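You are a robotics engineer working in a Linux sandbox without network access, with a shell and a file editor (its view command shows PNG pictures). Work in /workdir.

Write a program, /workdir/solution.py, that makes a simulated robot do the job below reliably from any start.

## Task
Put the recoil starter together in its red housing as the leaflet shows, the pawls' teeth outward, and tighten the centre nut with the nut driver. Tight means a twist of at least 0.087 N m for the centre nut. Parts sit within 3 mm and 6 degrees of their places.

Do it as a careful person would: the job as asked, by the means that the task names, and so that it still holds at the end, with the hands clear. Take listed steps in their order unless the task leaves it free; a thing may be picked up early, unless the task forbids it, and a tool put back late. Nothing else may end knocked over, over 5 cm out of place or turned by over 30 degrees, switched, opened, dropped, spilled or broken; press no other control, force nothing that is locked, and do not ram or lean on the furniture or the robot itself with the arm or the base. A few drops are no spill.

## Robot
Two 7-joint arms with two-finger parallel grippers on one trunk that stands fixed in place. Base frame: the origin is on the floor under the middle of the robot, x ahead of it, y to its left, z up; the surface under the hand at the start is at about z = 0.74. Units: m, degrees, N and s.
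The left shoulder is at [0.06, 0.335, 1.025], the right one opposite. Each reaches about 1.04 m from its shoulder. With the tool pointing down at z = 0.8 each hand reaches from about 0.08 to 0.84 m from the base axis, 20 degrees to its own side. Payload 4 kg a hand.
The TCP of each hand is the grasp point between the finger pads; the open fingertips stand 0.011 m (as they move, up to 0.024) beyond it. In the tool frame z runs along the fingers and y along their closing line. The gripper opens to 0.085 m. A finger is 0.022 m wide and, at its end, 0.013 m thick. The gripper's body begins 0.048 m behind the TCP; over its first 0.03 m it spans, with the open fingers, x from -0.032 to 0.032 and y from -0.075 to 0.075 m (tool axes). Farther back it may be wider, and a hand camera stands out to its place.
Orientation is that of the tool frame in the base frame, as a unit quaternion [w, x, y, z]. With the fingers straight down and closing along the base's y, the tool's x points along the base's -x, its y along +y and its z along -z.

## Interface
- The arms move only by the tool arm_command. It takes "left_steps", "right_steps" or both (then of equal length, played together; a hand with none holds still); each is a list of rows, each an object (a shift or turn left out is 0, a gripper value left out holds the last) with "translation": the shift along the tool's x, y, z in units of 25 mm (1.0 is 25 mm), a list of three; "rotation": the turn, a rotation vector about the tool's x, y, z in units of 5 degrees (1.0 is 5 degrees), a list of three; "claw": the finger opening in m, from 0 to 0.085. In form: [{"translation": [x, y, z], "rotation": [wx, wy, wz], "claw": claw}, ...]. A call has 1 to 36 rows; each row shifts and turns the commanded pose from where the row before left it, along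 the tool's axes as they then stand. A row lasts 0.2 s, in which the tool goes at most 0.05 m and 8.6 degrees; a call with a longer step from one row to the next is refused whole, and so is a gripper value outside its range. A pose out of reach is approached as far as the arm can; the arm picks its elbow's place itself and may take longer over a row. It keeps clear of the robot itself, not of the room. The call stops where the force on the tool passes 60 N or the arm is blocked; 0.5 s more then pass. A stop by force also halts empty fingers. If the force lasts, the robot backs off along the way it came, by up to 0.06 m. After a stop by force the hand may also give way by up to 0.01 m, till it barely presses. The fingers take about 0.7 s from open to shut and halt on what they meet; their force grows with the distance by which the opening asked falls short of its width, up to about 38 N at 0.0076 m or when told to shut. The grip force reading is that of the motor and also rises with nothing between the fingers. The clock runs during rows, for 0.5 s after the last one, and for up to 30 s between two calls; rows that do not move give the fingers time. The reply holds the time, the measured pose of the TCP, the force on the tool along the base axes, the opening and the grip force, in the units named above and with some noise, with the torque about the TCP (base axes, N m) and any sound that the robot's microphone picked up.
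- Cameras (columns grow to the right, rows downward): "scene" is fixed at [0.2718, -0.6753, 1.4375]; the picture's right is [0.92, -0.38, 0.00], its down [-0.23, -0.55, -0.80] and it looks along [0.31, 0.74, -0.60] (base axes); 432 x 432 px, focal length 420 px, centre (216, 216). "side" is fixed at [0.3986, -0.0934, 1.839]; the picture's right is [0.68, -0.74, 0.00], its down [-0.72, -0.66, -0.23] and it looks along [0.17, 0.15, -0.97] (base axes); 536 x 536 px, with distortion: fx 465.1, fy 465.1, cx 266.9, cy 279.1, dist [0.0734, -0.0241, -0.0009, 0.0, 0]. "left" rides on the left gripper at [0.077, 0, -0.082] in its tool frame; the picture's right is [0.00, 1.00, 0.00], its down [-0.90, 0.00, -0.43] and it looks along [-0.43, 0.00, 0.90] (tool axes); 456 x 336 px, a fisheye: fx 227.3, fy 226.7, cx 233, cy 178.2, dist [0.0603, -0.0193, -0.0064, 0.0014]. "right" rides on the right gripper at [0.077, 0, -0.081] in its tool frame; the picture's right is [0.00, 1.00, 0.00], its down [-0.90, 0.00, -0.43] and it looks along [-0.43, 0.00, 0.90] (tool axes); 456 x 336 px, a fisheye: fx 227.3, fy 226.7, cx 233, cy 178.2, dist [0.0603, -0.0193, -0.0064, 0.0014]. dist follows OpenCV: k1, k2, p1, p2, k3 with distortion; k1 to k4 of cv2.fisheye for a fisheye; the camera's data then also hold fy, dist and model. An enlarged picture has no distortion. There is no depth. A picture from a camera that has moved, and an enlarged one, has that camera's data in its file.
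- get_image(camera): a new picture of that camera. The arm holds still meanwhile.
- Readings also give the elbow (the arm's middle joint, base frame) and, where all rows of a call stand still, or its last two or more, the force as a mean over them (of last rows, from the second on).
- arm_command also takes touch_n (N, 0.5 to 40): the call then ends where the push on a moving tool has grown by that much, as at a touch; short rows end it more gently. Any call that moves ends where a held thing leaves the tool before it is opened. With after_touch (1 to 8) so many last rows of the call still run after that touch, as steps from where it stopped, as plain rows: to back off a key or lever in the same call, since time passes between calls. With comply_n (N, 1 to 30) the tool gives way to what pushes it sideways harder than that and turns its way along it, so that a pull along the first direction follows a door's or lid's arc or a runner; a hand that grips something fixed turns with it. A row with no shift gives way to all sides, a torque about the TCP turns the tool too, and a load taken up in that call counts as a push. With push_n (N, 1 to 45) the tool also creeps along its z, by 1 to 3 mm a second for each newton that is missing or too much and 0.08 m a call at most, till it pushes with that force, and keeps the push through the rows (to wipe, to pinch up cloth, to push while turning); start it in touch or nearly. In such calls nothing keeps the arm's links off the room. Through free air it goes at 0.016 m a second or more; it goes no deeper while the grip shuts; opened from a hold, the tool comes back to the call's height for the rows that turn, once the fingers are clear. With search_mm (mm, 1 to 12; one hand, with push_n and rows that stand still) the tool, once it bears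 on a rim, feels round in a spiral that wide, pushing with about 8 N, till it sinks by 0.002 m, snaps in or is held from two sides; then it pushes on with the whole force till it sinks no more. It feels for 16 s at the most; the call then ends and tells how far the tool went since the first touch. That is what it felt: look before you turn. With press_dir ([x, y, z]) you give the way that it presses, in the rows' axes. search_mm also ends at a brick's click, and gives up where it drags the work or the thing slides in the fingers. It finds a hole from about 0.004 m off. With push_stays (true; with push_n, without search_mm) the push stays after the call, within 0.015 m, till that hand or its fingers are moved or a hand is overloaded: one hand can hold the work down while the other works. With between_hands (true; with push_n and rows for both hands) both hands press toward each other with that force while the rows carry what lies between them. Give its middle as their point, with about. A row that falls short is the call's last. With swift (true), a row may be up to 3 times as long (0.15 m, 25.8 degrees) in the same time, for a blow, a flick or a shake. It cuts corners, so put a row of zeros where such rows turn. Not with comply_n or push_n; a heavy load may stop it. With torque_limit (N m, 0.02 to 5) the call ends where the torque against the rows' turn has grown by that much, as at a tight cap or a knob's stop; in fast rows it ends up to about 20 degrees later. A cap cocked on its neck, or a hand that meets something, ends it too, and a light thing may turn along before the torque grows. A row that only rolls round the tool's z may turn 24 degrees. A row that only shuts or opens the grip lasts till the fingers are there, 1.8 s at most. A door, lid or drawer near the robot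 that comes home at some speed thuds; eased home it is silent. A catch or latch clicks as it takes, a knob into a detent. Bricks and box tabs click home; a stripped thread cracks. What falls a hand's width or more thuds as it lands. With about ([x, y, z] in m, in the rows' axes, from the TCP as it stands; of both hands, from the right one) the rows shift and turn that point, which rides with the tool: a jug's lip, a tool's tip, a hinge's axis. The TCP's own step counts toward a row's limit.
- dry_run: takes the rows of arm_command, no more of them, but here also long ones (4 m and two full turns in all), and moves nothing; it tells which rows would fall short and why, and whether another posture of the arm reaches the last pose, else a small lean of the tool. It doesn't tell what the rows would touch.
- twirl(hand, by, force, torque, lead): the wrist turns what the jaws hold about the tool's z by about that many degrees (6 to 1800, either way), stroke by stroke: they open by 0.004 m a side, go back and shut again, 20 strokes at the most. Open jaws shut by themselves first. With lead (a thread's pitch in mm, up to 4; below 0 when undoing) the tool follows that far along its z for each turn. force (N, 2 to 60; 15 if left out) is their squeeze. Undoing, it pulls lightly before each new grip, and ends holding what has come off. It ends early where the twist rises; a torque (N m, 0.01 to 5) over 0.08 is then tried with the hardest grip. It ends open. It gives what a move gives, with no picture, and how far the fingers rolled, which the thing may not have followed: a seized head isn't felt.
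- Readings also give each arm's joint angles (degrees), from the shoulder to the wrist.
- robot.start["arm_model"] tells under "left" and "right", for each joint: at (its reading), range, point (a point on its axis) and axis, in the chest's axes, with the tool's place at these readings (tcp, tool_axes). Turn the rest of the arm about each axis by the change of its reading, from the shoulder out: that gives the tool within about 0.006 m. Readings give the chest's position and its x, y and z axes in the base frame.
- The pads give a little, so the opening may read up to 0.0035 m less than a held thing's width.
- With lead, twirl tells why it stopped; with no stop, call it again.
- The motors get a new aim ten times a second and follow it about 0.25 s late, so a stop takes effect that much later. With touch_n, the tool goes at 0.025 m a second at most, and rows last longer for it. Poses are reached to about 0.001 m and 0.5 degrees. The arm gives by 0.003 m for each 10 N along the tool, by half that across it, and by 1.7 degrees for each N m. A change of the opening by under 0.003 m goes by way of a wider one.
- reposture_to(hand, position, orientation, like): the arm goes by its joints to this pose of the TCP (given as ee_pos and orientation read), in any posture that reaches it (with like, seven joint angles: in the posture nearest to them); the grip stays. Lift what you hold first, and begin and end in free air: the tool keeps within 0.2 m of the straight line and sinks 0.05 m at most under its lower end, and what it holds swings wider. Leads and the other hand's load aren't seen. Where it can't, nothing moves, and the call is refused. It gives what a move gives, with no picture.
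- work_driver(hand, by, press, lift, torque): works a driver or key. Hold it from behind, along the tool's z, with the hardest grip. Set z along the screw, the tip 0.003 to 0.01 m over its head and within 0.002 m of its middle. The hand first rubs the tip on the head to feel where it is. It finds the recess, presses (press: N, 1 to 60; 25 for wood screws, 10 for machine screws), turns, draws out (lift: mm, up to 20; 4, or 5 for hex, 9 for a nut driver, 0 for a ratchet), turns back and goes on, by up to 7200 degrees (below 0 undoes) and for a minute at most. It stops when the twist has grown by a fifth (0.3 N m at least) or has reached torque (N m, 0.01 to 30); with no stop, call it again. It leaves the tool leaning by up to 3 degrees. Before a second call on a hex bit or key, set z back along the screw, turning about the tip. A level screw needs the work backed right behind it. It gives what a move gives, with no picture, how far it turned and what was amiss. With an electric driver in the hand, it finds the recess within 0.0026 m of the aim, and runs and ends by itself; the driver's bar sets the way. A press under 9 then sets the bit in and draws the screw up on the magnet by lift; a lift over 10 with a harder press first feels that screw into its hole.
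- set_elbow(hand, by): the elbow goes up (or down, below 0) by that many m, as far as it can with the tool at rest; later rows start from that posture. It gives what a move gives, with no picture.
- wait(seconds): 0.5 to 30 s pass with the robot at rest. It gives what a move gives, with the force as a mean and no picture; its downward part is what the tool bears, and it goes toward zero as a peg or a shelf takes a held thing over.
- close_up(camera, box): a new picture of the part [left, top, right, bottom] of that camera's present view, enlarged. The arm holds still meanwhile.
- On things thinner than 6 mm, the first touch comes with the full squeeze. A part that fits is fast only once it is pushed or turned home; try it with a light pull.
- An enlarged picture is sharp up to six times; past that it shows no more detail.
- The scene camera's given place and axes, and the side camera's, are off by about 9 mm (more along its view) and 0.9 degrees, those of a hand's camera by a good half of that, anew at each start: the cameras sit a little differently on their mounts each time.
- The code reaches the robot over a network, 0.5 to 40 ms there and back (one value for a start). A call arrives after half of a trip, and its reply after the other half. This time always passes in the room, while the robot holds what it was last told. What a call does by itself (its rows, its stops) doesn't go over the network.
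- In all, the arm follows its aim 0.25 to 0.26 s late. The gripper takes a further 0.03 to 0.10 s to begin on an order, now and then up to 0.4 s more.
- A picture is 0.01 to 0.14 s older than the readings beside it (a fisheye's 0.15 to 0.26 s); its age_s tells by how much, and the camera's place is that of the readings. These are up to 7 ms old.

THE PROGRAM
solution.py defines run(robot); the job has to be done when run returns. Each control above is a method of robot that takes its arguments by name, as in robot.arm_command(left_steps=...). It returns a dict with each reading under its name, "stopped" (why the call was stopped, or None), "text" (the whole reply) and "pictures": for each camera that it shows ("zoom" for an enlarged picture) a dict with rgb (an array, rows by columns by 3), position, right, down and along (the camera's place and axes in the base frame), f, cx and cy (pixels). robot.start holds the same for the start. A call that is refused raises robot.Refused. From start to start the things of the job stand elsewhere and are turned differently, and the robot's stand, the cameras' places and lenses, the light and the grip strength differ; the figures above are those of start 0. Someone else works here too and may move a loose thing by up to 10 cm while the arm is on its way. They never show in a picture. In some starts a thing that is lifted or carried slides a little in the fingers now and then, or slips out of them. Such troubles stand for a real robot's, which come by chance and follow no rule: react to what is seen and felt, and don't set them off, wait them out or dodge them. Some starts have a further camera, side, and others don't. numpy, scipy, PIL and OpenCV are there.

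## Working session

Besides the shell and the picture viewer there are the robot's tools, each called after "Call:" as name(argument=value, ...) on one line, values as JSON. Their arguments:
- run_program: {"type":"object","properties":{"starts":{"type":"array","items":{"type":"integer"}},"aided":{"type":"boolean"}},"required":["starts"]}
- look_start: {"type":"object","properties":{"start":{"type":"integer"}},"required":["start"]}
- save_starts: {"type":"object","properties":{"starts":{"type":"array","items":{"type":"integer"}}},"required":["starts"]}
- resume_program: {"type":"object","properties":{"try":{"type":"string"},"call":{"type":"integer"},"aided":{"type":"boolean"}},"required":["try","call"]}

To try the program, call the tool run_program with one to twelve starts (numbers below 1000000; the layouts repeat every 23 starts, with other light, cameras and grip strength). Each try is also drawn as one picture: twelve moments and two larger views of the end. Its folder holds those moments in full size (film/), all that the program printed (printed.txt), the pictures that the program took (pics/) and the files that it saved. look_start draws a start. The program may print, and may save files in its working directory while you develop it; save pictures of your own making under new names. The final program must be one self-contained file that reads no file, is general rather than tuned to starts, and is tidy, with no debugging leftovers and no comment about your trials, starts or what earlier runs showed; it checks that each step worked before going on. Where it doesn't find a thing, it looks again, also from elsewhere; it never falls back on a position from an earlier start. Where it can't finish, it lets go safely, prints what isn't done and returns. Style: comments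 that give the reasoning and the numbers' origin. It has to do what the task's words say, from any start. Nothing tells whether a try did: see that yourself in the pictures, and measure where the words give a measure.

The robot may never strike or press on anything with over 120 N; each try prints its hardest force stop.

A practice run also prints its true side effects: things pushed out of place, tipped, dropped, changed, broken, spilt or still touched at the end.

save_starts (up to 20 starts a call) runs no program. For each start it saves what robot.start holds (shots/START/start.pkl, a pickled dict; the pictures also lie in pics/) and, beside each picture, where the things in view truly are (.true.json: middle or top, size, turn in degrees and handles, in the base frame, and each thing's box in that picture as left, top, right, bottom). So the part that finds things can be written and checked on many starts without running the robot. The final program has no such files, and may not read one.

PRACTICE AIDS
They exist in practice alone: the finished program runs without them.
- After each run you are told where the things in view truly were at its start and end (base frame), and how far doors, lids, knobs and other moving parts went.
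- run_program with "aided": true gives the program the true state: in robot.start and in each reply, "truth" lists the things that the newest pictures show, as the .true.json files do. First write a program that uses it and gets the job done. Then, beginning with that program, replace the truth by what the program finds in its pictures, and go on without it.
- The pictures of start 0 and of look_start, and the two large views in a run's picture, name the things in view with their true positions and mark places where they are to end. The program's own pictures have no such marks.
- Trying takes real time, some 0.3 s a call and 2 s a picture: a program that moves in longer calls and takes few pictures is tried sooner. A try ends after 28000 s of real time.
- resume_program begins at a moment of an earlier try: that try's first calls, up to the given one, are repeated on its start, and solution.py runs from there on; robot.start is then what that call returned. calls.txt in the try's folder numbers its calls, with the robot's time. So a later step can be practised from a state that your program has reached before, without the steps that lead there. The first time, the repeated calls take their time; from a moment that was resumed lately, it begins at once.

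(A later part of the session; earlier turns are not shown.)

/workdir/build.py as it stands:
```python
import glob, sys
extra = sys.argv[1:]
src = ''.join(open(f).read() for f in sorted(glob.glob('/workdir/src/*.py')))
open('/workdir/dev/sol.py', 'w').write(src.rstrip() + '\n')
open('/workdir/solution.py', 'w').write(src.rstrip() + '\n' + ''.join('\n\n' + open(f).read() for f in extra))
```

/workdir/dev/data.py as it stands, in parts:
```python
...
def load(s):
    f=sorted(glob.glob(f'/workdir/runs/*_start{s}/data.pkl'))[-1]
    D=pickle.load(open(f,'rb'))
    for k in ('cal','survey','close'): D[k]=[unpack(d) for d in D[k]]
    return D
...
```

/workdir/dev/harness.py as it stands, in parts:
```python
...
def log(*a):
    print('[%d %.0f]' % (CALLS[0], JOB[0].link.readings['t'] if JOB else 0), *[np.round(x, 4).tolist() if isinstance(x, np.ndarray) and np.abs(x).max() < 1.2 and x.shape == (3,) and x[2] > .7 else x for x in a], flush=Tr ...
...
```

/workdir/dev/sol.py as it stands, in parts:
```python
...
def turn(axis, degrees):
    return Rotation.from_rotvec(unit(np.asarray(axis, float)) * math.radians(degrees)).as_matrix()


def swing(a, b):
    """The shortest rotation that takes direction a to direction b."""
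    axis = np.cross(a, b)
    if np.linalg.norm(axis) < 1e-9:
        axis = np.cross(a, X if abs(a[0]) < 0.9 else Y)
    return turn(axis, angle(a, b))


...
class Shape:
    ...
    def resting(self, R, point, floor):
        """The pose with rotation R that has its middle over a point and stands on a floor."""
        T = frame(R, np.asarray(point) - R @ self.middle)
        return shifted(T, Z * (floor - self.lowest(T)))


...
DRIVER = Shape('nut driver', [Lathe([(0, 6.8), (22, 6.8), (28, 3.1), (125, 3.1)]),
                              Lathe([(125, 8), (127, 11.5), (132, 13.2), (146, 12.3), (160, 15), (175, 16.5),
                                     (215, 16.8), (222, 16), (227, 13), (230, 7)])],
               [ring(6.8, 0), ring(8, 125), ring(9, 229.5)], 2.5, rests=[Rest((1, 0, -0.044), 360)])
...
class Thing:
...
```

```bash
cd /workdir && cat src/e_bench.py src/f_plan.py
```

```text
# ------------------------------------------------------------------------------------------------- bench

class Thing:
    def __init__(self, shape, pose):
        self.shape, self.pose = shape, pose
        self.measured = False       # seen from close by, and not disturbed since
        self.seated = False

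    @property
    def centre(self):
        return self.shape.centre(self.pose)

    @property
    def bottom(self):
        return self.shape.lowest(self.pose)

    @property
    def rest(self):
        return min(self.shape.rests, key=lambda rest: angle(self.pose[:3, :3] @ rest.down, -Z))

    def skin(self):
        return apply(self.pose, self.shape.skin)

    def distance(self, P):
        return self.shape.distance(apply(inv(self.pose), P))


class Bench:
    """What is known of the table and the things on it."""

    def __init__(self, housing_pose):
        self.housing = Thing(HOUSING, housing_pose)
        self.table = housing_pose[2, 3]
        self.things = [self.housing]

    def on_post(self, height):
        return apply(self.housing.pose, Z * height * MM)

    def near(self, point, radius, ignore=None):
        return [thing for thing in self.things
                if thing is not ignore and flat_distance(thing.centre, point) < radius + thing.shape.radius]

    def support(self, point, ignore=None):
        """The height of the topmost thing under a point, and that thing (None for the table)."""
        plumb = np.array([*point[:2], self.table]) + np.outer(np.arange(0.1, 0, -0.25 * MM), Z)
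        tops = [(plumb[thing.distance(plumb) < 1e-6, 2].max(initial=0), thing) for thing in self.near(point, 0, ignore)]
        return max([(self.table, None), *tops], key=lambda top: top[0])

    def room(self, thing, radius=0.05):
        """The gap between a thing and its nearest neighbour, below 0 where they cut into each other."""
        skin = thing.skin()
        gaps = [min(other.distance(skin).min(), thing.distance(other.skin()).min())
                for other in self.near(thing.centre, thing.shape.radius + radius, thing)]
        return min(gaps, default=radius)

    def is_clear(self, tool, boxes, gap, ignore=None):
        """Whether the gripper's boxes stay above everything, with a gap to every side."""
        corners = apply(tool, box_corners(boxes))
        lows = corners[:, 2].reshape(-1, 8).min(1)
        shifts = gap * np.array([X, -X, Y, -Y])[:, None]
        for thing in self.near(tool[:3, 3], 0.2, ignore):
            skin = thing.skin()
            exposed = boxes[lows < skin[:, 2].max()]
            if len(exposed):
                skin = skin[(skin[:, 2] > lows.min()) & (np.abs(apply(inv(tool), skin)[:, :2]) < 0.12).all(1)]
                skin = skin[box_distance(apply(inv(tool), skin), exposed) < gap]
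                if (thing.distance(corners + shifts).min() < 0
                        or (box_distance(apply(inv(tool), skin + shifts), exposed) < 0).any()):
                    return False
        return lows.min() > self.table

    def free_spots(self, thing):
        """Flat places on the table or the holder with room for a thing and for fingers all round it."""
        post = self.on_post(0)
        grid = post + np.array(list(itertools.product(np.arange(-0.11, 0.2, 0.01), np.arange(-0.45, 0.5, 0.01), [0])))
        edges = np.vstack([other.skin() for other in self.things if other is not thing])
        room = cKDTree(edges[:, :2]).query(grid[:, :2])[0]
        for spot in grid[(room > thing.shape.radius + 25 * MM) & (grid[:, 0] > post[0] - 0.13 + thing.shape.radius)]:
            floor, support = self.support(spot, thing)
            if support is None or support.shape is HOLDER:
                yield np.array([*spot[:2], floor])

    def blockers(self, point, ignore=None):
        """What may hide the edges of a part that lies at a point."""
        return [(thing.shape, thing.pose) for thing in self.near(point, 0.04, ignore)
                if thing.shape not in (HOLDER, LEAFLET)]

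    def identify(self, shape, views, guess, reach):
        """Looks for a part near a guess in a pair of close views. Returns (agreement, thing)."""
        blockers = self.blockers(guess)
        score, T = locate(shape, views, guess, self.support(guess)[0], reach, blockers)
        thing = Thing(shape, T)
        floor, support = self.support(thing.centre)
        down = T[:3, :3] @ thing.rest.down
        # Two views give the height only to a millimetre or two, so it is taken from what bears the part.
        if angle(down, -Z) < 10 and abs(thing.bottom - floor) < 5 * MM:
            sight = np.mean([view.eye for view in views], axis=0) - thing.centre
            point = thing.centre + sight / sight[2] * (floor - thing.bottom)
            T = fit(shape, shape.resting(swing(down, -Z) @ T[:3, :3], point, floor), views, LYING, blockers=blockers)
            if agreement(shape, T, views, blockers) > 0.8 * score:
                thing.pose = T
        return score * (thing.bottom > floor - 3 * MM and self.is_plausible(thing, support)), thing

    def land(self, shape, T, eye):
        """Slides a sighted pose along the line of sight till it rests on something. None if no part lies so."""
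        centre = shape.centre(T)
        for height in self.table + np.arange(66, -1, -2) * MM:
            point = centre + (eye - centre) / (eye[2] - centre[2]) * (height - shape.lowest(T))
            floor, support = self.support(point)
            if abs(floor - height) < 1.5 * MM:
                thing = Thing(shape, shape.resting(T[:3, :3], point, floor))
                return thing if self.is_plausible(thing, support) else None
        return None

    def is_plausible(self, thing, support):
        """Rules out the leaflet's drawings, the housing's screws, and the hubs and holes of other parts."""
        if thing.centre[0] < self.housing.centre[0] - 0.16:        # the table's edge lies 0.17 before the post
            return False
        if support is not None and (support.shape in (LEAFLET, DRIVER) or support.shape.radius < thing.shape.radius):
            return False
        if any(flat_distance(thing.centre, other.centre) < max(6 * MM, thing.shape.radius / 2)
               for other in self.things if other.shape is not HOLDER):
            return False
        if thing.shape is not PAWL and any(flat_distance(thing.centre, screw) < 3.5 * MM
                                           for screw in apply(self.housing.pose, SCREWS)):
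            return False
        return self.room(thing, 0) > -4 * MM

    def sightings(self, shape, views):
        """Things of this shape that the views may show, the likeliest first."""
        found = []
        for merit, T, view in sorted(self.spots(shape, views), key=lambda spot: -spot[0])[:60]:
            thing = self.land(shape, T, view.eye)
            if thing and all(flat_distance(thing.centre, other.centre) > shape.radius for other in found):
                thing.merit = merit
                found.append(thing)
        return found

    def spots(self, shape, views):
        tolerance = float(np.clip(0.06 * shape.radius, 0.8 * MM, 4 * MM))
        step = min(15, math.degrees(3 * tolerance / shape.radius))
        rotations = [R for rest in shape.rests for R in rest.rotations(step)]
        around = np.round(regular(1.5 * min(shape.radius, 0.04) / tolerance, 32)).astype(int)
        for view in views:
            if shape is PAWL and is_warm(view.rgb).sum() < 50:
                continue
            known = [view.edges(thing.shape, thing.pose)[1:] for thing in self.things]
            known = [np.vstack(part) for part in zip(*known)]
            poses = [shape.resting(R, view.target, self.table + 6 * MM) for R in rotations]
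            maps, shifts = search(shape, poses, view, view.radius, tolerance)
            best = maps.max(0)
            peaks = np.argwhere((best >= cv2.dilate(best, np.ones((9, 9), np.uint8))) & (best > 0.3))
            for peak in sorted(peaks, key=lambda peak: -best[tuple(peak)])[:5 if shape.radius > 0.025 else 80]:
                k = maps[:, peak[0], peak[1]].argmax()
                T = shifted(poses[k], shifts[tuple(peak)])
                # Long straight edges fit a shape just as well a little farther on; a real part does not.
                beside = maps[k][tuple(np.clip(peak + around, 0, len(best) - 1).T)].max()
                if shape is not PAWL or is_warm(lookup(view.rgb, view.project(PAWL.centre(T))[None, None]))[0, 0]:
                    yield novelty(shape, T, view, known, tolerance) - 0.4 * max(beside, 0), T, view

    def add_leaflet(self, views):
        """Finds the leaflet, which stands behind the housing and faces the robot, by its lower edge."""
        foot = self.on_post(0) + 0.3 * X
        poses = [frame(turn(Z, yaw) @ turn(Y, -LEAFLET_SLOPE), foot) for yaw in range(-30, 31, 2)]
        searches = [search(LEAFLET, poses, view, 0.2, 4 * MM) for view in views]
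        total = sum(maps for maps, _ in searches)
        k, i, j = np.unravel_index(total.argmax(), total.shape)
        if total[k, i, j] > 1:      # it shows in three or four views, with about 0.7 in each
            self.things.append(Thing(LEAFLET, shifted(poses[k], searches[0][1][i, j])))


# ---------------------------------------------------------------------------------------------- planning

TRAVEL_HEIGHT = (STUD_TOP + 15) * MM    # above the table, for the lowest point of a hand and its load
RELEASE_PLAY = 2.5 * MM                 # how far each finger opens to let go


class Grip:
    """A way for a hand to take a thing, and to let it go elsewhere."""

    def __init__(self, hand, thing, width, tool, hold, drop, play):
        self.hand, self.thing, self.width = hand, thing, width
        self.tool = tool        # the tool's pose as it takes the thing
        self.hold = hold        # the thing's pose in the tool frame
        self.drop = drop        # how far the thing falls when it is let go, because the hand can go no lower
        self.play = play        # between the thing and each open finger
        self.goal = None        # where the thing is to end


def can_work(bench, hand, tool):
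    """Whether a hand reaches a pose and the travelling height above it."""
    above = shifted(tool, Z * (bench.table + TRAVEL_HEIGHT + 35 * MM - tool[2, 3]))
    return hand.reaches(tool) and hand.reaches(above)


def placings(bench, thing, pinch, down, sunk, tilts, leans):
    """Where the pads can sit on a thing: (cost, tool, hold, drop), with the cost roughly in millimetres.

    The thing is to be set down with its own direction down pointing down, sunk into a pocket by so much.
    The tool tilts about its closing line and leans across it."""
    axis = thing.pose[:3, :3] @ pinch.axis
    if abs(axis[2]) > 0.3:
        return
    closing, own_middle = unit(axis * (1, 1, 0)), pinch.patch.mean(0)
    middle = apply(thing.pose, own_middle)
    beside = max(bench.support(middle + k * closing * (pinch.width / 2 + 4 * MM), thing)[0] for k in (1, -1))
    floor = thing.bottom + pinch.ledge if pinch.ledge else min(beside, thing.bottom)
    gap = min(0.8 * MM, 0.12 * thing.shape.height)      # under the fingertips; thin parts leave less to spare
    pads = box_corners(gripper_boxes(pinch.width, 4 * MM)[[0, 1, 4, 5]])
    tip = tip_length(pinch.width)
    # The patch's middle lies u along the pads' width and v behind their ends.
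    u, v = np.meshgrid(np.arange(-8, 9, 2) * MM, np.arange(-2, 12, 0.2) * MM, indexing='ij')
    spots = np.dstack([u, 0 * u, tip - v])
    for sign, tilt in itertools.product((1, -1), tilts):
        square = turn(Z, heading(sign * closing) - 90) @ DOWN @ turn(Y, tilt)
        held = square.T @ swing(axis, closing) @ thing.pose[:3, :3]       # the pads square the thing up
        up = -held @ down
        if angle(up, -Z) > 56:
            continue
        patch = (pinch.patch - own_middle) @ held.T
        depth = np.minimum(11 * MM - np.abs(u[..., None] + patch[:, 0]), v[..., None] - patch[:, 2])
        bite = np.clip(depth / (2 * MM), 0, 1).mean(2)
        underside = ((thing.shape.skin - own_middle) @ held.T @ up).min() + spots @ up
        drop = np.maximum(0, underside + max(sunk, pinch.ledge) + gap - (pads @ up).min())
        cost = (10 * (1 - bite) + (1.2 * drop + 0.25 * np.abs(u) + 0.05 * v) / MM
                + 0.05 * abs(tilt) + 0.002 * (tilt ** 2 + angle(up, -Z) ** 2))
        for lean in leans:
            R = turn(np.cross(closing, Z), lean) @ square
            allowed = (middle[2] + (pads @ R[2]).min() - spots @ R[2] > floor + gap) & (bite > 0.2) & (drop < 4 * MM)
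            costs = np.where(allowed, cost + 0.4 * abs(lean), np.inf)
            for i, j in enumerate(costs.argmin(1)):
                if allowed[i, j]:
                    yield (costs[i, j], frame(R, middle - R @ spots[i, j]),
                           frame(held, spots[i, j] - held @ own_middle), drop[i, j])


def grips(bench, hands, thing, pinches, *manner):
    """The ways in which a hand can take a thing without touching anything else, the best first."""
    options = []
    for pinch in pinches:
        for cost, tool, hold, drop in placings(bench, thing, pinch, *manner):
            for rank, hand in enumerate(hands):
                if np.linalg.norm(tool[:3, 3] - WRIST_TO_TCP * tool[:3, 2] - hand.shoulder) < ARM_REACH:
                    handicap = cost + rank + 0.005 * abs(hand.roll(tool) - 60)
                    options += [(handicap + extra, Grip(hand, thing, pinch.width, tool, hold, drop, play))
                                for extra, play in ((0, 4 * MM), (3, 2 * MM))]
    for _, grip in sorted(options, key=lambda option: option[0])[:4000]:
        if (can_work(bench, grip.hand, grip.tool)
                and box_distance(apply(grip.hold, thing.shape.skin), gripper_boxes(grip.width + 2 * MM)).min() > 0
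                and bench.is_clear(grip.tool, gripper_boxes(grip.width, grip.play), 0.75 * grip.play, thing)):
            yield grip


def choose_goal(bench, grip, goals, lifts=(0.0,), twist=0):
    """Gives a grip the goal that needs the least lift, and a roll nearest to twist. Tells whether there is one."""
    hand, boxes = grip.hand, gripper_boxes(grip.width, RELEASE_PLAY)
    tools = [tool for tool in (goal @ inv(grip.hold) for goal in goals) if can_work(bench, hand, tool)]
    tools.sort(key=lambda tool: abs(abs(hand.roll(tool) - hand.roll(grip.tool)) - twist))
    for lift, tool in itertools.product(lifts, tools):
        if bench.is_clear(shifted(tool, Z * (grip.drop + lift)), boxes, 1.5 * MM, grip.thing):
            grip.goal, grip.drop = tool @ grip.hold, grip.drop + lift
            return True
    return False


def plan_fitting(bench, hands, thing, goals):
    """A grip that brings an upright part to one of its seats, or None."""
    shape = thing.shape
    tilts = [0] if shape in (NUT, PAWL) else [0, 8, -8, 16, -16, 24, -24]
    # The stud meets the palm before the two lowest parts are home, so they slide the last bit down the post.
    lifts = np.arange(14 if shape in (CASSETTE, BLUE_WASHER) else 1) * MM
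    pinches = [pinch for pinch in shape.pinches if not pinch.rough]
    options = grips(bench, hands, thing, pinches, -Z, POCKET_DEPTH * MM * (shape is PAWL), tilts, [0])
    return next((grip for grip in itertools.islice(options, 300) if choose_goal(bench, grip, goals, lifts)), None)


def plan_move(bench, hands, thing, flip):
    """A grip that sets a thing down on a free spot, as it lies or turned onto its next side; or None."""
    shape, rest = thing.shape, thing.rest
    down, pinches = rest.down, shape.pinches
    if flip:
        axis = unit(np.cross(rest.down, rest.onto))
        down = turn(axis, angle(rest.down, rest.onto) - rest.short) @ rest.down
        pinches = [pinch for pinch in pinches if abs(pinch.axis @ axis) > 0.99]

    def strain(hand, point):        # with the fingers straight down, a hand reaches 0.70 from its shoulder
        return max(0.0, flat_distance(hand.shoulder, point) - 0.67)

    def awkwardness(spot):
        fitting = min(strain(hand, spot) + 3 * strain(hand, bench.on_post(0)) for hand in hands)
        return flat_distance(spot, thing.centre) + 20 * (fitting + strain(grip.hand, spot))

    spots = list(bench.free_spots(thing))
    tilts = range(-56, 57, 7 if flip else 14)
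    for grip in itertools.islice(grips(bench, hands, thing, pinches, down, 0, tilts, [0, 6, -6, 12, -12]), 60):
        for spot in sorted(spots, key=awkwardness)[:40:8]:
            goals = [shape.resting(turn(Z, yaw) @ swing(down, -Z), spot, spot[2]) for yaw in range(0, 360, 20)]
            if choose_goal(bench, grip, goals, twist=0 if flip else 40):       # its yaw may have been the hindrance
                return grip
    return None
```

```bash
cd /workdir && cat src/g_job.py src/h_driver.py dev/harness.py dev/r1.py dev/r2.py dev/r3.py
```

```text
# --------------------------------------------------------------------------------------- moving and finding

# The agreement that confirms a part. True ones gave from 0.52 (the nut on its side) to 0.96.
CONFIRMED = {NUT: 0.48, PAWL: 0.6, SPRING: 0.58}
CONFIRMED_OTHERWISE = 0.62


class Workshop:
    """Both hands at the bench: getting about, and finding and measuring things."""

    def __init__(self, robot):
        self.link = Link(robot)
        self.hands = [Hand(self.link, 'right'), Hand(self.link, 'left')]       # the one over the table comes first
        self.bench = None
        self.wide_views, self.tiles = [], []

    # ---- getting about

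    def parking(self, hand):
        point = np.array([0.42, hand.sign * 0.5, 1.05])
        return frame(hand.orientation(point, 40), point)

    def raised(self, hand, tool):
        """A pose lifted, if need be, till the hand and its load clear everything on the table."""
        if self.bench is None:
            return tool
        points = box_corners(gripper_boxes(0.02))
        if hand.grip:
            points = np.vstack([points, apply(hand.grip.hold, hand.grip.thing.shape.skin)])
        return shifted(tool, Z * max(0.0, self.bench.table + TRAVEL_HEIGHT - apply(tool, points)[:, 2].min()))

    def park(self, hand):
        hand.move(self.raised(hand, hand.aim), self.parking(hand))

    def travel(self, hand, tool, **options):
        """Up, across and down to a pose, once the other hand is out of the way."""
        if hand is not self.hands[0]:
            self.park(self.hands[0])
            self.hands.reverse()
        hand.move(self.raised(hand, hand.aim), self.raised(hand, tool), tool, **options)

    def hand_for(self, point):
        if flat_distance(self.hands[0].shoulder, point) < 0.66:
            return self.hands[0]
        return min(self.hands, key=lambda hand: flat_distance(hand.shoulder, point))

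    def go_and_look(self, hand, point, radius, distance, roll, **manner):
        tool = hand.viewpoint(point, distance, roll, **manner)
        if tool is None:
            raise Trouble('a place is out of the cameras\' reach')
        self.travel(hand, tool, opening=0.085, still=STILL_ROWS)
        return hand.look(point, radius)

    # ---- the housing and the cameras

    def find_housing(self):
        """Roughly the middle of the housing's floor: that of the largest red patch."""
        floor = 0.74 + SLOT_HEIGHT
        for x, y in ((0.55, 0.05), (0.55, -0.2), (0.55, 0.3), (0.7, 0.05)):
            point = np.array([x, y, floor])
            view = self.go_and_look(self.hand_for(point), point, None, 0.4, 40)
            red = cv2.morphologyEx(is_red(view.rgb).astype(np.uint8), cv2.MORPH_CLOSE, np.ones((5, 5), np.uint8))
            for blob in blobs(red)[:1]:
                middle = view.on_level(pixels(blob), floor + 10 * MM).mean(0)
                if blob.sum() / view.scale(middle) ** 2 > 0.008:        # of its 0.021 square metres
                    return middle - 10 * MM * Z
        raise Trouble('the housing is not in sight')

    def calibrate(self):
        middle, sightings = self.find_housing(), []
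        for hand in list(self.hands):
            seen = 0
            # Four good views, rolled and leaning differently, fix a camera's place to about 0.3 mm.
            for roll, lean, distance in ((20, 0, 0.26), (110, 25, 0.25), (200, 0, 0.25), (110, 0, 0.3),
                                         (60, 20, 0.26), (160, 20, 0.26), (20, 20, 0.3), (70, 0, 0.24)):
                view = self.go_and_look(hand, middle, 0.085, distance, roll, lean=lean, slant=20)
                slots = slot_pixels(view, middle)
                if slots:
                    sightings.append((hand, view, *slots))
                    middle, seen = slots[2], seen + 1
                if seen == 4:
                    break
            else:
                raise Trouble(f'the {hand.side} camera does not show the housing\'s slots')
        middle, slot_heading, miss = calibrate(sightings)
        if miss > 0.8:
            raise Trouble('the cameras do not agree on the housing')
        views = [view for _, view, *_ in sightings]
        poses = [level(middle - SLOT_HEIGHT * Z, slot_heading - 10 + 20 * k) for k in range(18)]
        self.bench = Bench(max(poses, key=lambda T: agreement(HOUSING, T, views, tolerance=0.8 * MM)))

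    # ---- the loose things

    def photograph(self, middle, lean):
        """Adds the views from one station: a wide one, and three enlarged tiles from front to back."""
        hand = next(hand for hand in self.hands if (hand.side == 'left') == (middle[1] > 0.08))
        roll = 90 - hand.sign * heading(hand.outward(middle))       # the picture's long side then lies along x
        view = self.go_and_look(hand, middle, None, 0.4, roll, slant=10, lean=lean)
        view.radius = 0.3
        self.wide_views.append(view)
        for ahead in (-0.175, 0, 0.175):
            self.tiles.append(hand.look(middle + ahead * X, 0.105))
            self.tiles[-1].radius = 0.115

    def survey(self, around=None, lean=0):
        """Photographs the table anew: all of it, or the strip round a point."""
        self.wide_views, self.tiles = [], []
        if around is None:
            strips = sorted(np.arange(-0.37, 0.54, 0.18), key=lambda y: -self.hands[0].sign * y)
        else:
            strips = [around[1] - 0.08, around[1] + 0.08]
        for y in strips:
            self.photograph(np.array([self.bench.on_post(0)[0] + 0.04, y, self.bench.table]), lean)

    def close_pair(self, point, radius, roll, distance=0.24):
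        hand = self.hand_for(point)
        return [self.go_and_look(hand, point, radius, distance, roll, aside=aside) for aside in (-14, 14)]

    def inspect(self, shape, guess, reach=12 * MM):
        """Measures a part near a guess and enters it on the bench. None if it is not there."""
        if shape in (DRIVER, HOLDER):
            raise AssertionError
        needed = CONFIRMED.get(shape, CONFIRMED_OTHERWISE)
        for roll in (15, 110):
            score, thing = self.bench.identify(shape, self.close_pair(guess, shape.radius + reach, roll), guess, reach)
            log('inspect', shape.name, round(score, 2), thing.centre, shape.rests.index(thing.rest))
            if score > needed:
                thing.measured = True
                self.bench.things.append(thing)
                return thing
            if score < 0.7 * needed:        # else glare or a wall may have spoilt this side's view
                break
        return None

    def pick_out(self, shape, tries):
        """Finds one more thing of a shape in the latest survey, and enters it on the bench."""
        for thing in self.bench.sightings(shape, self.wide_views if shape.radius > 0.025 else self.tiles)[:tries]:
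            if shape in (HOLDER, DRIVER):       # too large for one close view, but plain enough in the tiles
                tiles = [view for view in self.tiles if flat_distance(view.target, thing.centre) < 0.22]
                thing.pose = refine(shape, thing.pose, tiles, 12 * MM, 5)
                if agreement(shape, thing.pose, tiles) * len(tiles) > 0.7:
                    self.bench.things.append(thing)
                    return thing
            elif thing := self.inspect(shape, thing.centre):
                return thing
        return None

    def take_stock(self):
        """Finds everything. The large things go first, as their edges and holes look like the small ones."""
        self.survey()
        self.bench.add_leaflet(self.wide_views)
        for shape in (HOLDER, REEL, PLATE, CASSETTE, DRIVER, BLUE_WASHER, STEEL_WASHER, PAWL, PAWL, SPRING, NUT):
            self.pick_out(shape, tries=8)

    def find(self, shape):
        """A loose thing of this shape, measured. Where it has gone, it is sought ever more widely."""
        loose = [thing for thing in self.bench.things if thing.shape is shape and not thing.seated]
        return self.measure(loose[0]) if loose else self.seek(shape)

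    def measure(self, thing):
        if thing.measured:
            return thing
        self.bench.things.remove(thing)
        return self.inspect(thing.shape, thing.centre, 25 * MM) or self.seek(thing.shape, thing.centre)

    def seek(self, shape, last_seen=None):
        for around, lean in ([] if last_seen is None else [(last_seen, 0)]) + [(None, 0), (None, 15)]:
            self.survey(around, lean)
            thing = self.pick_out(shape, tries=4 if around is not None else 10)
            if thing:
                return thing
        raise GiveUp(f'the {shape.name} is nowhere to be seen')


# ------------------------------------------------------------------------------------------------ assembly

# The leaflet's order, with the height of each part's underside above the table (mm).
STACK = [(CASSETTE, 16), (BLUE_WASHER, 28), (REEL, 33), (PAWL, 57), (PAWL, 57), (SPRING, 63), (PLATE, 75),
         (STEEL_WASHER, 87), (NUT, STUD_TOP)]
SQUEEZE = 8 * MM        # asking for this much less than a part's width gives the full grip


class Assembly(Workshop):
    """Picking, moving and fitting the parts."""

    def seated(self, shape):
        return [thing for thing in self.bench.things if thing.shape is shape and thing.seated]

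    def seats(self, shape, height):
        """The poses in which a part may end."""
        if shape is PAWL:
            reel = self.seated(REEL)[0]
            pockets = [reel.pose @ level((0, 0, 0), yaw) @ level((POCKET_X * MM, 0, REEL.height - POCKET_DEPTH * MM))
                       for yaw in (0, 180)]
            return [T for T in pockets if all(flat_distance(T[:3, 3], pawl.centre) > 0.02 for pawl in self.seated(PAWL))]
        yaws = (90, 270) if shape is REEL else range(0, 360, 10)        # the reel's block lies along the board
        return [self.bench.housing.pose @ level(Z * height * MM, yaw) for yaw in yaws]

    # ---- one part in one hand

    def pick(self, grip):
        hand, thing, shape = grip.hand, grip.thing, grip.thing.shape
        opening = grip.width + 2 * grip.play
        # From 45 mm up the camera still sees past the fingers, and shows whether the thing has been moved.
        self.travel(hand, shifted(grip.tool, 45 * MM * Z), opening=opening, still=STILL_ROWS)
        view = hand.look(thing.centre, shape.radius + 6 * MM)
        blockers = [(Fingers(opening), hand.pose), *self.bench.blockers(thing.centre, thing)]
        pose = fit(shape, thing.pose, [view], [MM, MM, *LYING[2:5], 2], MM, blockers)
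        score = agreement(shape, pose, [view], blockers)
        log('hover', shape.name, round(score, 2), (shape.centre(pose) - thing.centre) * 1000)
        thing.measured = False
        if score < 0.6 * CONFIRMED.get(shape, CONFIRMED_OTHERWISE):
            raise Trouble(f'the {shape.name} is no longer where it was')
        target = grip.tool[:3, 3] + shape.centre(pose) - thing.centre
        thing.pose = pose
        hand.nudge(target + (shape.height + 8 * MM) * Z - hand.pose[:3, 3], shift=20 * MM)
        for height in (5 * MM, 0):
            if hand.nudge(target + height * Z - hand.pose[:3, 3], touch=4):
                if hand.pose[2, 3] - target[2] > 2 * MM:
                    raise Trouble(f'a finger met something beside the {shape.name}')
                hand.nudge(0.5 * MM * Z)
        # The pads centre and square the thing; along their faces it stays where it lay.
        error = (target - hand.pose[:3, 3]) @ hand.pose[:3, :3]
        grip.hold = shifted(grip.hold, error * (1, 0, 1))
        hand.set_opening(grip.width - SQUEEZE)
        log('grip', shape.name, error * 1000, round((hand.opening - grip.width) * 1000, 1))
        if not -5 * MM < hand.opening - grip.width < 2 * MM or hand.opening < 1.5 * MM:
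            raise Trouble(f'the fingers did not close on the {shape.name} as planned')
        hand.grip = grip
        self.bench.things.remove(thing)

    def bring(self, grip, height):
        """Holds the part some height over its goal, after a look at how it now sits in the fingers."""
        hand, shape = grip.hand, grip.thing.shape
        above = shifted(grip.goal, height * Z)
        self.travel(hand, above @ inv(grip.hold), still=STILL_ROWS)
        expected = hand.pose @ grip.hold
        view = hand.look(shape.centre(expected), shape.radius + 8 * MM)
        blockers = [(Fingers(grip.width), hand.pose)]
        # A part may slide along the pads or swing about the closing line, but hardly moves otherwise.
        pose = fit(shape, expected, [view], [0.7 * MM, 0.3 * MM, 1.5 * MM, 1, 5, 2], 1.5 * MM, blockers, hand.pose[:3, :3])
        score = agreement(shape, pose, [view], blockers)
        change = inv(hand.pose) @ pose
        log('inhand', shape.name, round(score, 2), (shape.centre(change) - shape.centre(grip.hold)) * 1000,
            rotvec(change[:3, :3] @ grip.hold[:3, :3].T))
        if score < 0.3:
            raise Trouble(f'the {shape.name} has shifted in the fingers')
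        grip.hold = change
        hand.move(above @ inv(grip.hold))

    def height_left(self, grip):
        """How far the held part still is above its goal."""
        return (grip.hand.pose @ grip.hold)[2, 3] - grip.goal[2, 3]

    def lower(self, grip, height, touch):
        """Takes the held part to some height over its goal. Tells whether it touched on the way."""
        hand = grip.hand
        return hand.nudge(grip.goal[:3, 3] + height * Z - (hand.pose @ grip.hold)[:3, 3], touch)

    def let_go(self, hand):
        """Opens the fingers a little and draws the hand straight up. The part is entered where it was left."""
        grip, hand.grip = hand.grip, None
        grip.thing.pose = hand.pose @ grip.hold
        self.bench.things.append(grip.thing)
        hand.set_opening(grip.width + 2 * RELEASE_PLAY)
        hand.move(self.raised(hand, shifted(hand.aim, 20 * MM * Z)))

    def relocate(self, thing, flip):
        """Sets a part down on a free spot, turned onto its next side or not. Tells whether it could."""
        grip = plan_move(self.bench, self.hands, thing, flip)
        if grip is None:
            return False
        self.pick(grip)
        self.bring(grip, 15 * MM)
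        if self.lower(grip, grip.drop, touch=3):
            grip.hand.nudge(0.5 * MM * Z)
        self.let_go(grip.hand)
        return True

    def insert(self, grip):
        """Lowers the held part over the stud and the post, or into its pocket."""
        hand, shape, seat = grip.hand, grip.thing.shape, grip.goal[2, 3]
        if shape is PAWL:
            mouths = [POCKET_DEPTH * MM]
        else:
            mouths = [self.bench.on_post(top)[2] - seat for top in (STUD_TOP, POST_TOP)]
        self.bring(grip, mouths[0] + 8 * MM)
        heights = [mouth + above * MM for mouth in mouths for above in (4, 1.5) if mouth > -MM]
        for height in [height for height in heights if height > grip.drop] + [grip.drop]:
            if self.lower(grip, height, touch=6):
                break
        log('insert', shape.name, round(self.height_left(grip) * 1000, 1), round(grip.drop * 1000, 1), hand.force,
            (hand.pose @ grip.hold)[:2, 3] * 1000 - grip.goal[:2, 3] * 1000)
        if self.height_left(grip) > grip.drop + 2.5 * MM:
            raise Trouble(f'the {shape.name} does not go in')

    def check_seat(self, thing, goal):
        """Looks at a part in its seat from two sides."""
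        shape = thing.shape
        views = self.close_pair(shape.centre(goal), shape.radius + 8 * MM, 15)
        blockers = [(other.shape, other.pose) for other in self.bench.near(goal[:3, 3], 0.02, thing)]
        pose = fit(shape, goal, views, [1.5 * MM, 1.5 * MM, 3 * MM, 3, 3, 5], 2 * MM, blockers)
        score = agreement(shape, pose, views, blockers)
        miss, tilt = pose[:3, 3] - goal[:3, 3], angle(pose[:3, 2], Z)
        log('seat', shape.name, round(score, 2), miss * 1000, round(tilt, 1), round(heading(pose[:3, 0]) - heading(goal[:3, 0]), 1))
        if score > 0.5 and np.abs(miss).max() < 2.5 * MM and tilt < 5:
            thing.seated, thing.pose = True, level([*pose[:2, 3], goal[2, 3]], heading(pose[:3, 0]))
        return thing.seated

    def in_the_way(self, part):
        """Loose things that lie in the housing or on a part."""
        return [thing for thing in self.bench.things if thing.shape.pinches and not thing.seated and thing is not part
                and (flat_distance(thing.centre, self.bench.on_post(0)) < 0.08
                     or self.bench.support(thing.centre, thing)[1] is part)]

    def advance(self, shape, height):
        """Takes the next step toward fitting a part. Tells whether the part is now in its seat."""
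        part = self.find(shape)
        for thing in self.in_the_way(part)[:1] or ([part] if part.rest.onto is not None else []):
            thing = self.measure(thing)
            if not (thing.rest.onto is not None and self.relocate(thing, True) or self.relocate(thing, False)):
                raise Trouble(f'the fingers find no room round the {thing.shape.name}')
            return False
        grip = plan_fitting(self.bench, self.hands, part, self.seats(shape, height))
        if grip is None:
            if not self.relocate(part, False):
                raise Trouble(f'the fingers find no room round the {shape.name}')
            return False
        self.pick(grip)
        self.insert(grip)
        if shape is NUT:
            return self.start_nut(grip)
        self.let_go(grip.hand)
        if not self.check_seat(part, grip.goal):
            raise Trouble(f'the {shape.name} is not in its seat')
        return True


# ---------------------------------------------------------------------------------------------- the driver

def on_handle(z, fingers, camera, width, bite):
    """A hand's pose in the driver's frame, with the handle's axis at z lying bite behind the fingertips."""
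    R = np.c_[camera, np.cross(fingers, camera), fingers]
    return frame(R, z * MM * Z - fingers * (tip_length(width * MM) - bite * MM))


# A driver that lies on the table cannot be taken from behind, as the wrist would be in the table. The working
# hand takes it at a slant and hangs it upright; the helper holds its neck while the first hand takes it anew.
SLANTED = on_handle(195, unit(X - Z), unit(-X - Z), 34, 6.5)
BY_THE_NECK = on_handle(141, -X, Z, 27, 15)
FROM_BEHIND = on_handle(200, -Z, -X, 34, 23)
import pickle, os, glob, time
np.set_printoptions(suppress=True, linewidth=200, precision=2)
def log(*a):
    print('[%d %.0f]' % (CALLS[0], JOB[0].link.readings['t'] if JOB else 0), *[np.round(x, 4).tolist() if isinstance(x, np.ndarray) and np.abs(x).max() < 1.2 and x.shape == (3,) and x[2] > .7 else x for x in a], flush=True)
CALLS, JOB = [0], []
_call = Link.call
def _counted(self, control, **k):
    CALLS[0] += 1
    r = _call(self, control, **k)
    if r.get('stopped') and 'as much as was asked' not in r['stopped']: log('STOPPED', control, r['stopped'])
    return r
Link.call = _counted
SH = {v.name: v for v in list(globals().values()) if isinstance(v, Shape)}
TRUE = {'holder': HOLDER, 'reel': REEL, 'plate': PLATE, 'cassette': CASSETTE, 'blue': BLUE_WASHER, 'steel': STEEL_WASHER, 'pawl': PAWL, 'friction': SPRING, 'centre nut': NUT, 'driver': DRIVER}
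def save(job, tag):
    st = dict(things=[(t.shape.name, t.pose, t.measured, t.seated) for t in job.bench.things], hands={h.side: (h.mount, h.camera_turn, h.aim, h.lens, h.shoulder) for h in job.hands}, first=job.hands[0].side, calls=CALLS[0])
    pickle.dump(st, open(f'state_{CALLS[0]}.pkl', 'wb')); log('SAVED', tag)
def restore(cls, robot, path):
    st = pickle.load(open(path, 'rb'))
    job = cls.__new__(cls); job.link = Link(robot); job.hands = []; job.wide_views, job.tiles = [], []
    for side in (st['first'], 'left' if st['first'] == 'right' else 'right'):
        h = Hand.__new__(Hand); h.link, h.side, h.sign, h.grip = job.link, side, 1 if side == 'left' else -1, None
        h.mount, h.camera_turn, h.aim, h.lens, h.shoulder = st['hands'][side]; job.hands.append(h)
    job.bench = Bench(st['things'][0][1])
    for n, T, m, s in st['things'][1:]:
        t = Thing(SH[n], T); t.measured, t.seated = m, s; job.bench.things.append(t)
    CALLS[0] = st['calls']; JOB.append(job)
    return job
def stock_from_truth(job):
    truth = {}
    for t in job.link.robot.start['truth']: truth[(t['name'], tuple(t['centre']))] = t
    for h in job.hands: job.park(h)
    for t in job.link.robot.get_image(camera='scene').get('truth', []): truth[(t['name'], tuple(t['centre']))] = t
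    CALLS[0] += 1
    B = job.bench
    for t in truth.values():
        if 'leaflet' in t['name']:
            R = turn(Z, t['yaw'] + 90); B.things.append(Thing(LEAFLET, frame(R @ turn(Y, -60), np.array([*t['centre'][:2], B.table]) - R @ X * 0.094)))
    for name, shape in TRUE.items():
        for t in truth.values():
            if name not in t['name']: continue
            c = np.array(t['centre'])
            if shape is HOLDER: th = Thing(shape, shape.resting(turn(Z, t['yaw']), c, B.table))
            elif shape is DRIVER: th = Thing(shape, shape.resting(turn(Z, t['yaw'] + 180) @ swing(shape.rests[0].down, -Z), c, B.table))
            else: th = Thing(shape, shape.resting(np.eye(3), c, t['foot_top_z'][0]))
            B.things.append(th)
    for th in list(B.things):
        if th.shape in (PAWL, SPRING, NUT): job.measure(th)
def run(robot):
    job = Assembly(robot); JOB.append(job)
    for h in job.hands: h.unwind(job.parking(h)); log(h.side, job.link.readings[h.side + '_joint angles'])
    job.calibrate(); log('housing', job.bench.on_post(0), heading(job.bench.housing.pose[:3, 0]))
    stock_from_truth(job); save(job, 'stock')
    for shape, height in STACK[:-1]:
        for k in range(5):
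            if job.advance(shape, height): break
        save(job, shape.name)
def run(robot):
    job = restore(Assembly, robot, '/workdir/runs/009_start0/state_213.pkl')
    nut = job.inspect(NUT, np.array([0.77, -0.126, 0.742]))
    def start_nut(grip):
        h = grip.hand
        job.lower(grip, -4 * MM, touch=2); log('nut down', job.height_left(grip) * 1000, h.force)
        for k in range(2):
            r = job.link.call('twirl', hand=h.side, by=360, force=15, lead=1.0)
            log(r['text'][:330]); log('left', job.height_left(grip) * 1000, h.opening, h.roll(h.pose))
        h.aim = h.pose
        job.let_go(h)
        job.check_seat(grip.thing, shifted(grip.goal, -3 * MM * Z))
        return True
    job.start_nut = start_nut
    for k in range(5):
        if job.advance(NUT, STUD_TOP): break
    save(job, 'nut')
def tail(r):
    return ' | '.join(l for l in r['text'].split('\n') if not l.startswith(('left_', 'right_', 'chest', 't:', 'truth')))[:700]
def run(robot):
    job = restore(Assembly, robot, '/workdir/runs/010_start0/state_254.pkl')
    B, link = job.bench, job.link
    W, H = sorted(job.hands, key=lambda h: h.side)
    drv = next(t for t in B.things if t.shape is DRIVER); home = drv.pose
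    def state(tag):
        r = link.readings
        log(tag, *[(r[h + '_joint angles'], r[h + '_contact_force'], r[h + '_grip_width']) for h in ('left', 'right')])
    def look(h, T):
        return h.look(apply(T, 115 * MM * Z), 0.135)
    def measure(tag, T, views, blockers, axes, slack=[2 * MM] * 3 + [2, 2, 2]):
        T2 = fit(DRIVER, T, views, slack, 2.5 * MM, blockers, axes)
        d = inv(T) @ T2
        log(tag, [round(agreement(DRIVER, T2, [v], blockers), 2) for v in views], 'tip', d[:3, 3] * 1e3, 'handle', (apply(d, .19 * Z) - .19 * Z) * 1e3)
        DUMP.append((tag, T, T2, views, blockers)); return T2
    DUMP = []
    T = drv.pose @ SLANTED
    log('reach', W.reaches(T), W.roll(T), B.is_clear(T, gripper_boxes(.034, .006), .003, drv))
    job.travel(W, shifted(T, .06 * Z), opening=.05, still=3)
    v = look(W, drv.pose); drv.pose = home = measure('lying', drv.pose, [v], [(Fingers(.05), W.pose)], np.eye(3), LYING)
    T = drv.pose @ SLANTED
    W.move(shifted(T, .02 * Z)); log(W.nudge(T[:3, 3] - W.pose[:3, 3], touch=5)); W.set_opening(0); state('gripped')
    holdW = inv(W.pose) @ drv.pose
    W.move(shifted(W.aim, .13 * Z), still=3)
    holdW = inv(W.pose) @ measure('lifted', W.pose @ holdW, [look(W, W.pose @ holdW)], [(Fingers(.034), W.pose)], np.eye(3))
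    P = B.on_post(0) + (0.02, W.sign * 0.22, 0.09)
    U = level(P, -90 * W.sign)
    log('reach', [h.reaches(U @ G) for h, G in ((W, SLANTED), (H, BY_THE_NECK), (W, FROM_BEHIND))], W.roll(U @ SLANTED), H.roll(U @ BY_THE_NECK))
    T1 = U @ inv(holdW)
    W.move(frame(W.aim[:3, :3], T1[:3, 3] + .03 * Z), T1, still=3); state('upright')
    back = frame(p=-0.11 * Z)
    T2 = U @ BY_THE_NECK
    log('can', H.can_move(T2 @ back, T2))
    H.move(T2 @ back, opening=.06, still=3); state('helper near')
    D = measure('upright', W.pose @ holdW, [look(W, U), look(H, U)], [(Fingers(.034), W.pose), (Fingers(.06), H.pose)], np.eye(3))
    T2 = D @ BY_THE_NECK
    H.move(T2 @ frame(p=-0.03 * Z)); log(H.nudge(T2[:3, 3] - H.pose[:3, 3], touch=5)); state('helper on'); H.set_opening(0); state('helper shut')
    link.call('get_image', camera='scene')
    holdH = inv(H.pose) @ D
    W.set_opening(.05); state('W open')
    T3 = D @ FROM_BEHIND
    W.move(W.aim @ frame(p=-.06 * Z), T3 @ frame(p=-.075 * Z), still=3); state('W above')
    D = measure('in helper', H.pose @ holdH, [look(W, D)], [(Fingers(.05), W.pose), (Fingers(.027), H.pose)], np.eye(3))
    T3 = D @ FROM_BEHIND
    W.move(T3 @ frame(p=-.055 * Z)); log(W.nudge(T3[:3, 3] + .01 * Z - W.pose[:3, 3], touch=5), W.nudge(T3[:3, 3] - W.pose[:3, 3], touch=5)); W.set_opening(0); state('W shut')
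    link.call('get_image', camera='scene')
    holdW = inv(W.pose) @ D
    H.set_opening(.06); H.move(H.aim @ back, still=3); state('helper off')
    D = measure('behind', W.pose @ holdW, [look(W, D), look(H, D)], [(Fingers(.034), W.pose), (Fingers(.06), H.pose)], np.eye(3))
    holdW = inv(W.pose) @ D; log('hold', holdW[:3, 3] * 1e3, holdW[:3, 2])
    DUMP.append(('tip', D, D, [W.look(D[:3, 3], .025), H.look(D[:3, 3], .025)], []))
    H.move(job.parking(H))
    for t in DUMP:
        for v in t[3]: v.fields = {}
    pickle.dump([(a, b, c, [v.__dict__ for v in d], [(f.boxes, p) for f, p in e]) for a, b, c, d, e in DUMP], open('dump.pkl', 'wb'))
    pickle.dump((holdW, home), open('hold.pkl', 'wb')); save(job, 'driver')
```

Call:
resume_program(try="010_start0", call=254, aided=true)

```text
start 0: the program crashed; ended at 446 s after 0 calls; force stops 0; side effects: none; picture: runs/011_start0/film.png
truly, at the start (base frame, m): spring cassette middle [0.786, 0.215, 0.746], turned -82.0 degrees; blue thrust washer middle [0.606, -0.195, 0.766], turned -96.0 degrees; rope reel middle [0.55, 0.326, 0.755], turned 129.0 degrees; orange pawl middle [0.548, -0.09, 0.747], turned -138.0 degrees; orange pawl middle [0.467, -0.045, 0.759], turned 25.0 degrees; friction spring middle [0.722, -0.149, 0.746], turned -138.0 degrees; guide plate middle [0.745, -0.275, 0.746], turned -115.0 degrees; steel washer middle [0.599, -0.255, 0.765], turned -96.0 degrees; starter parts holder middle [0.55, -0.25, 0.752], turned -96.0 degrees
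truly, at the end (base frame, m): rope reel middle [0.555, 0.05, 0.788], turned 90.0 degrees; orange pawl middle [0.554, 0.018, 0.805], turned -90.0 degrees; orange pawl middle [0.555, 0.083, 0.805], turned 90.0 degrees; guide plate middle [0.555, 0.049, 0.821], turned -90.0 degrees; steel washer middle [0.555, 0.049, 0.828], turned -54.0 degrees; centre nut middle [0.555, 0.05, 0.835], turned -70.0 degrees; nut driver middle [0.726, 0.018, 0.755], turned -102.0 degrees; starter parts holder middle [0.55, -0.25, 0.752], turned -96.0 degrees; leaflet middle [0.959, -0.007, 0.873], turned -95.0 degrees
Traceback (most recent call last):
  File "solution.py", line 1577, in run
    drv = next(t for t in B.things if t.shape is DRIVER); home = drv.pose
StopIteration
```

```bash
cd /workdir && python3 - <<'E'
s=open('dev/r3.py').read()
s=s.replace("    drv = next(t for t in B.things if t.shape is DRIVER); home = drv.pose\n","    drv = Thing(DRIVER, DRIVER.resting(turn(Z, -102 + 180) @ swing(DRIVER.rests[0].down, -Z), np.array([0.726, 0.018, 0.755]), B.table)); B.things.append(drv); log(drv.pose)\n")
open('dev/r3.py','w').write(s)
E
cat dev/drv.py; python3 build.py dev/harness.py dev/r3.py; python3 - <<'E'
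import json,glob
for s in range(12):
    seen=set()
    for f in glob.glob(f'/workdir/shots/{s}/pics/*.true.json'):
        d=json.load(open(f))
        for t in (d if isinstance(d,list) else d.get('things',[])):
            if 'driver' in t['name'] and not seen: seen.add(1); print(s,{k:v for k,v in t.items() if k not in('box',)})
E
```

```text
from loc import *
ims=[];R=[]
for s,t,V,D in pairs('driver'):
    d=turn(Z,t['yaw'])@X; T=frame(swing(Z,unit(-d+.044*Z)),np.array([*t["centre"][:2],.7468])+.1145*d)
    V=V+[v for v in D['survey'] if v.inside(v.project(apply(T,np.outer([0,.1,.2],Z)))).any()]
    sl=[2*MM,2*MM,.01*MM,.01,.01,1]
    T=fit(DRIVER,T,V,sl,1.5*MM)
    print(s,len(V),heading(-T[:3,2]),t['yaw'],(DRIVER.centre(T)-t['centre'])*1000,agreement(DRIVER,T,V))
    for v in V[:2]:
        z=np.arange(-4,236,.5)*MM; r=np.arange(-24,24.01,.25)*MM; A=apply(T,np.outer(z,Z)); side=unit(np.cross(T[:3,2],A-v.eye))
        R.append(lookup(v.rgb,v.project(A[None]+r[:,None,None]*side[None])).astype(float))
for m in (np.mean(R,0),R[2],R[7]):
  m=m.astype(np.uint8)[...,::-1]; m=cv2.resize(m,None,fx=3,fy=1.5,interpolation=cv2.INTER_CUBIC)
  for z in range(0,240,10): cv2.putText(m,str(z),(int((z+4)*6),12),0,.35,(0,255,255)); cv2.line(m,(int((z+4)*6)+1,14),(int((z+4)*6)+1,24),(0,255,255))
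  for L in DRIVER.solids:
    for z in np.arange(L.z[0],L.z[-1],.002):
       for k in (1,-1): cv2.circle(m,(int((z/MM+4)*6+1),int((k*np.interp(z,L.z,L.r)/MM+24)*6)),1,(0,255,0),-1)
  ims.append(m)
montage(ims,1,'../v/a.png')
1 {'name': 'nut driver', 'centre': [0.728, 0.135, 0.755], 'size': [0.229, 0.034, 0.03], 'yaw': -80.0, 'tilt': 0, 'foot_top_z': [0.74, 0.77], 'handles': [[0.715, 0.202, 0.755]]}
3 {'name': 'nut driver', 'centre': [0.712, 0.078, 0.755], 'size': [0.229, 0.034, 0.03], 'yaw': -95.0, 'tilt': 0, 'foot_top_z': [0.74, 0.77], 'handles': [[0.718, 0.145, 0.755]]}
4 {'name': 'nut driver', 'centre': [0.741, 0.201, 0.755], 'size': [0.229, 0.034, 0.03], 'yaw': -81.0, 'tilt': 0, 'foot_top_z': [0.74, 0.77], 'handles': [[0.73, 0.268, 0.755]]}
5 {'name': 'nut driver', 'centre': [0.698, 0.08, 0.755], 'size': [0.229, 0.034, 0.03], 'yaw': -91.0, 'tilt': 0, 'foot_top_z': [0.74, 0.77], 'handles': [[0.699, 0.148, 0.755]]}
7 {'name': 'nut driver', 'centre': [0.747, 0.22, 0.755], 'size': [0.229, 0.034, 0.03], 'yaw': -80.0, 'tilt': 0, 'foot_top_z': [0.74, 0.77], 'handles': [[0.734, 0.286, 0.755]]}
8 {'name': 'nut driver', 'centre': [0.73, 0.103, 0.755], 'size': [0.229, 0.034, 0.03], 'yaw': -82.0, 'tilt': 0, 'foot_top_z': [0.74, 0.77], 'handles': [[0.72, 0.17, 0.755]]}
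```

Call:
resume_program(try="010_start0", call=254, aided=true)

```text
start 0: the program crashed; ended at 460 s after 7 calls; force stops 0; side effects: none; picture: runs/012_start0/film.png
truly, at the start (base frame, m): spring cassette middle [0.786, 0.215, 0.746], turned -82.0 degrees; blue thrust washer middle [0.606, -0.195, 0.766], turned -96.0 degrees; rope reel middle [0.55, 0.326, 0.755], turned 129.0 degrees; orange pawl middle [0.548, -0.09, 0.747], turned -138.0 degrees; orange pawl middle [0.467, -0.045, 0.759], turned 25.0 degrees; friction spring middle [0.722, -0.149, 0.746], turned -138.0 degrees; guide plate middle [0.745, -0.275, 0.746], turned -115.0 degrees; steel washer middle [0.599, -0.255, 0.765], turned -96.0 degrees; starter parts holder middle [0.55, -0.25, 0.752], turned -96.0 degrees
truly, at the end (base frame, m): rope reel middle [0.555, 0.05, 0.788], turned 90.0 degrees; orange pawl middle [0.554, 0.018, 0.805], turned -90.0 degrees; orange pawl middle [0.555, 0.083, 0.805], turned 90.0 degrees; guide plate middle [0.555, 0.049, 0.821], turned -90.0 degrees; steel washer middle [0.555, 0.049, 0.828], turned -54.0 degrees; nut driver middle [0.788, -0.015, 0.753], turned -134.0 degrees; leaflet middle [0.959, -0.007, 0.873], turned -95.0 degrees; starter parts holder middle [0.55, -0.25, 0.752], turned -96.0 degrees
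[254 446] [[ 0.01 -0.98  0.21  0.7 ]
 [ 0.04  0.21  0.98 -0.09]
 [-1.    0.    0.04  0.75]
 [ 0.    0.    0.    1.  ]]
[254 446] reach False 79.84999570352707 True
[257 454] lying [0.68] tip [-0.02  0.03 -0.41] handle [-0.02 -1.75 -0.42]
[259 457] False
[260 458] gripped ([2.0, 87.6, 5.3, 11.1, -46.5, 91.2, 104.4], [-0.4, -0.4, -0.8], 0.0336) ([-36.7, 14.2, -14.4, 90.2, 3.4, 76.2, 137.4], [-0.2, -0.1, -0.2], 0.085)
[261 460] STOPPED arm_command stopped in row 7 (left hand): the held thing left the tool; the commanded pose is now the measured one
Traceback (most recent call last):
  File "solution.py", line 1596, in run
    W.move(shifted(W.aim, .13 * Z), still=3)
    ~~~~~~^^^^^^^^^^^^^^^^^^^^^^^^^^^^^^^^^^
  File "solution.py", line 760, in move
    raise Trouble(f'the {self.side} hand {stopped}')
<run_path>.Trouble: the left hand stopped in row 7 (left hand): the held thing left the tool; the commanded pose is now the measured one
```

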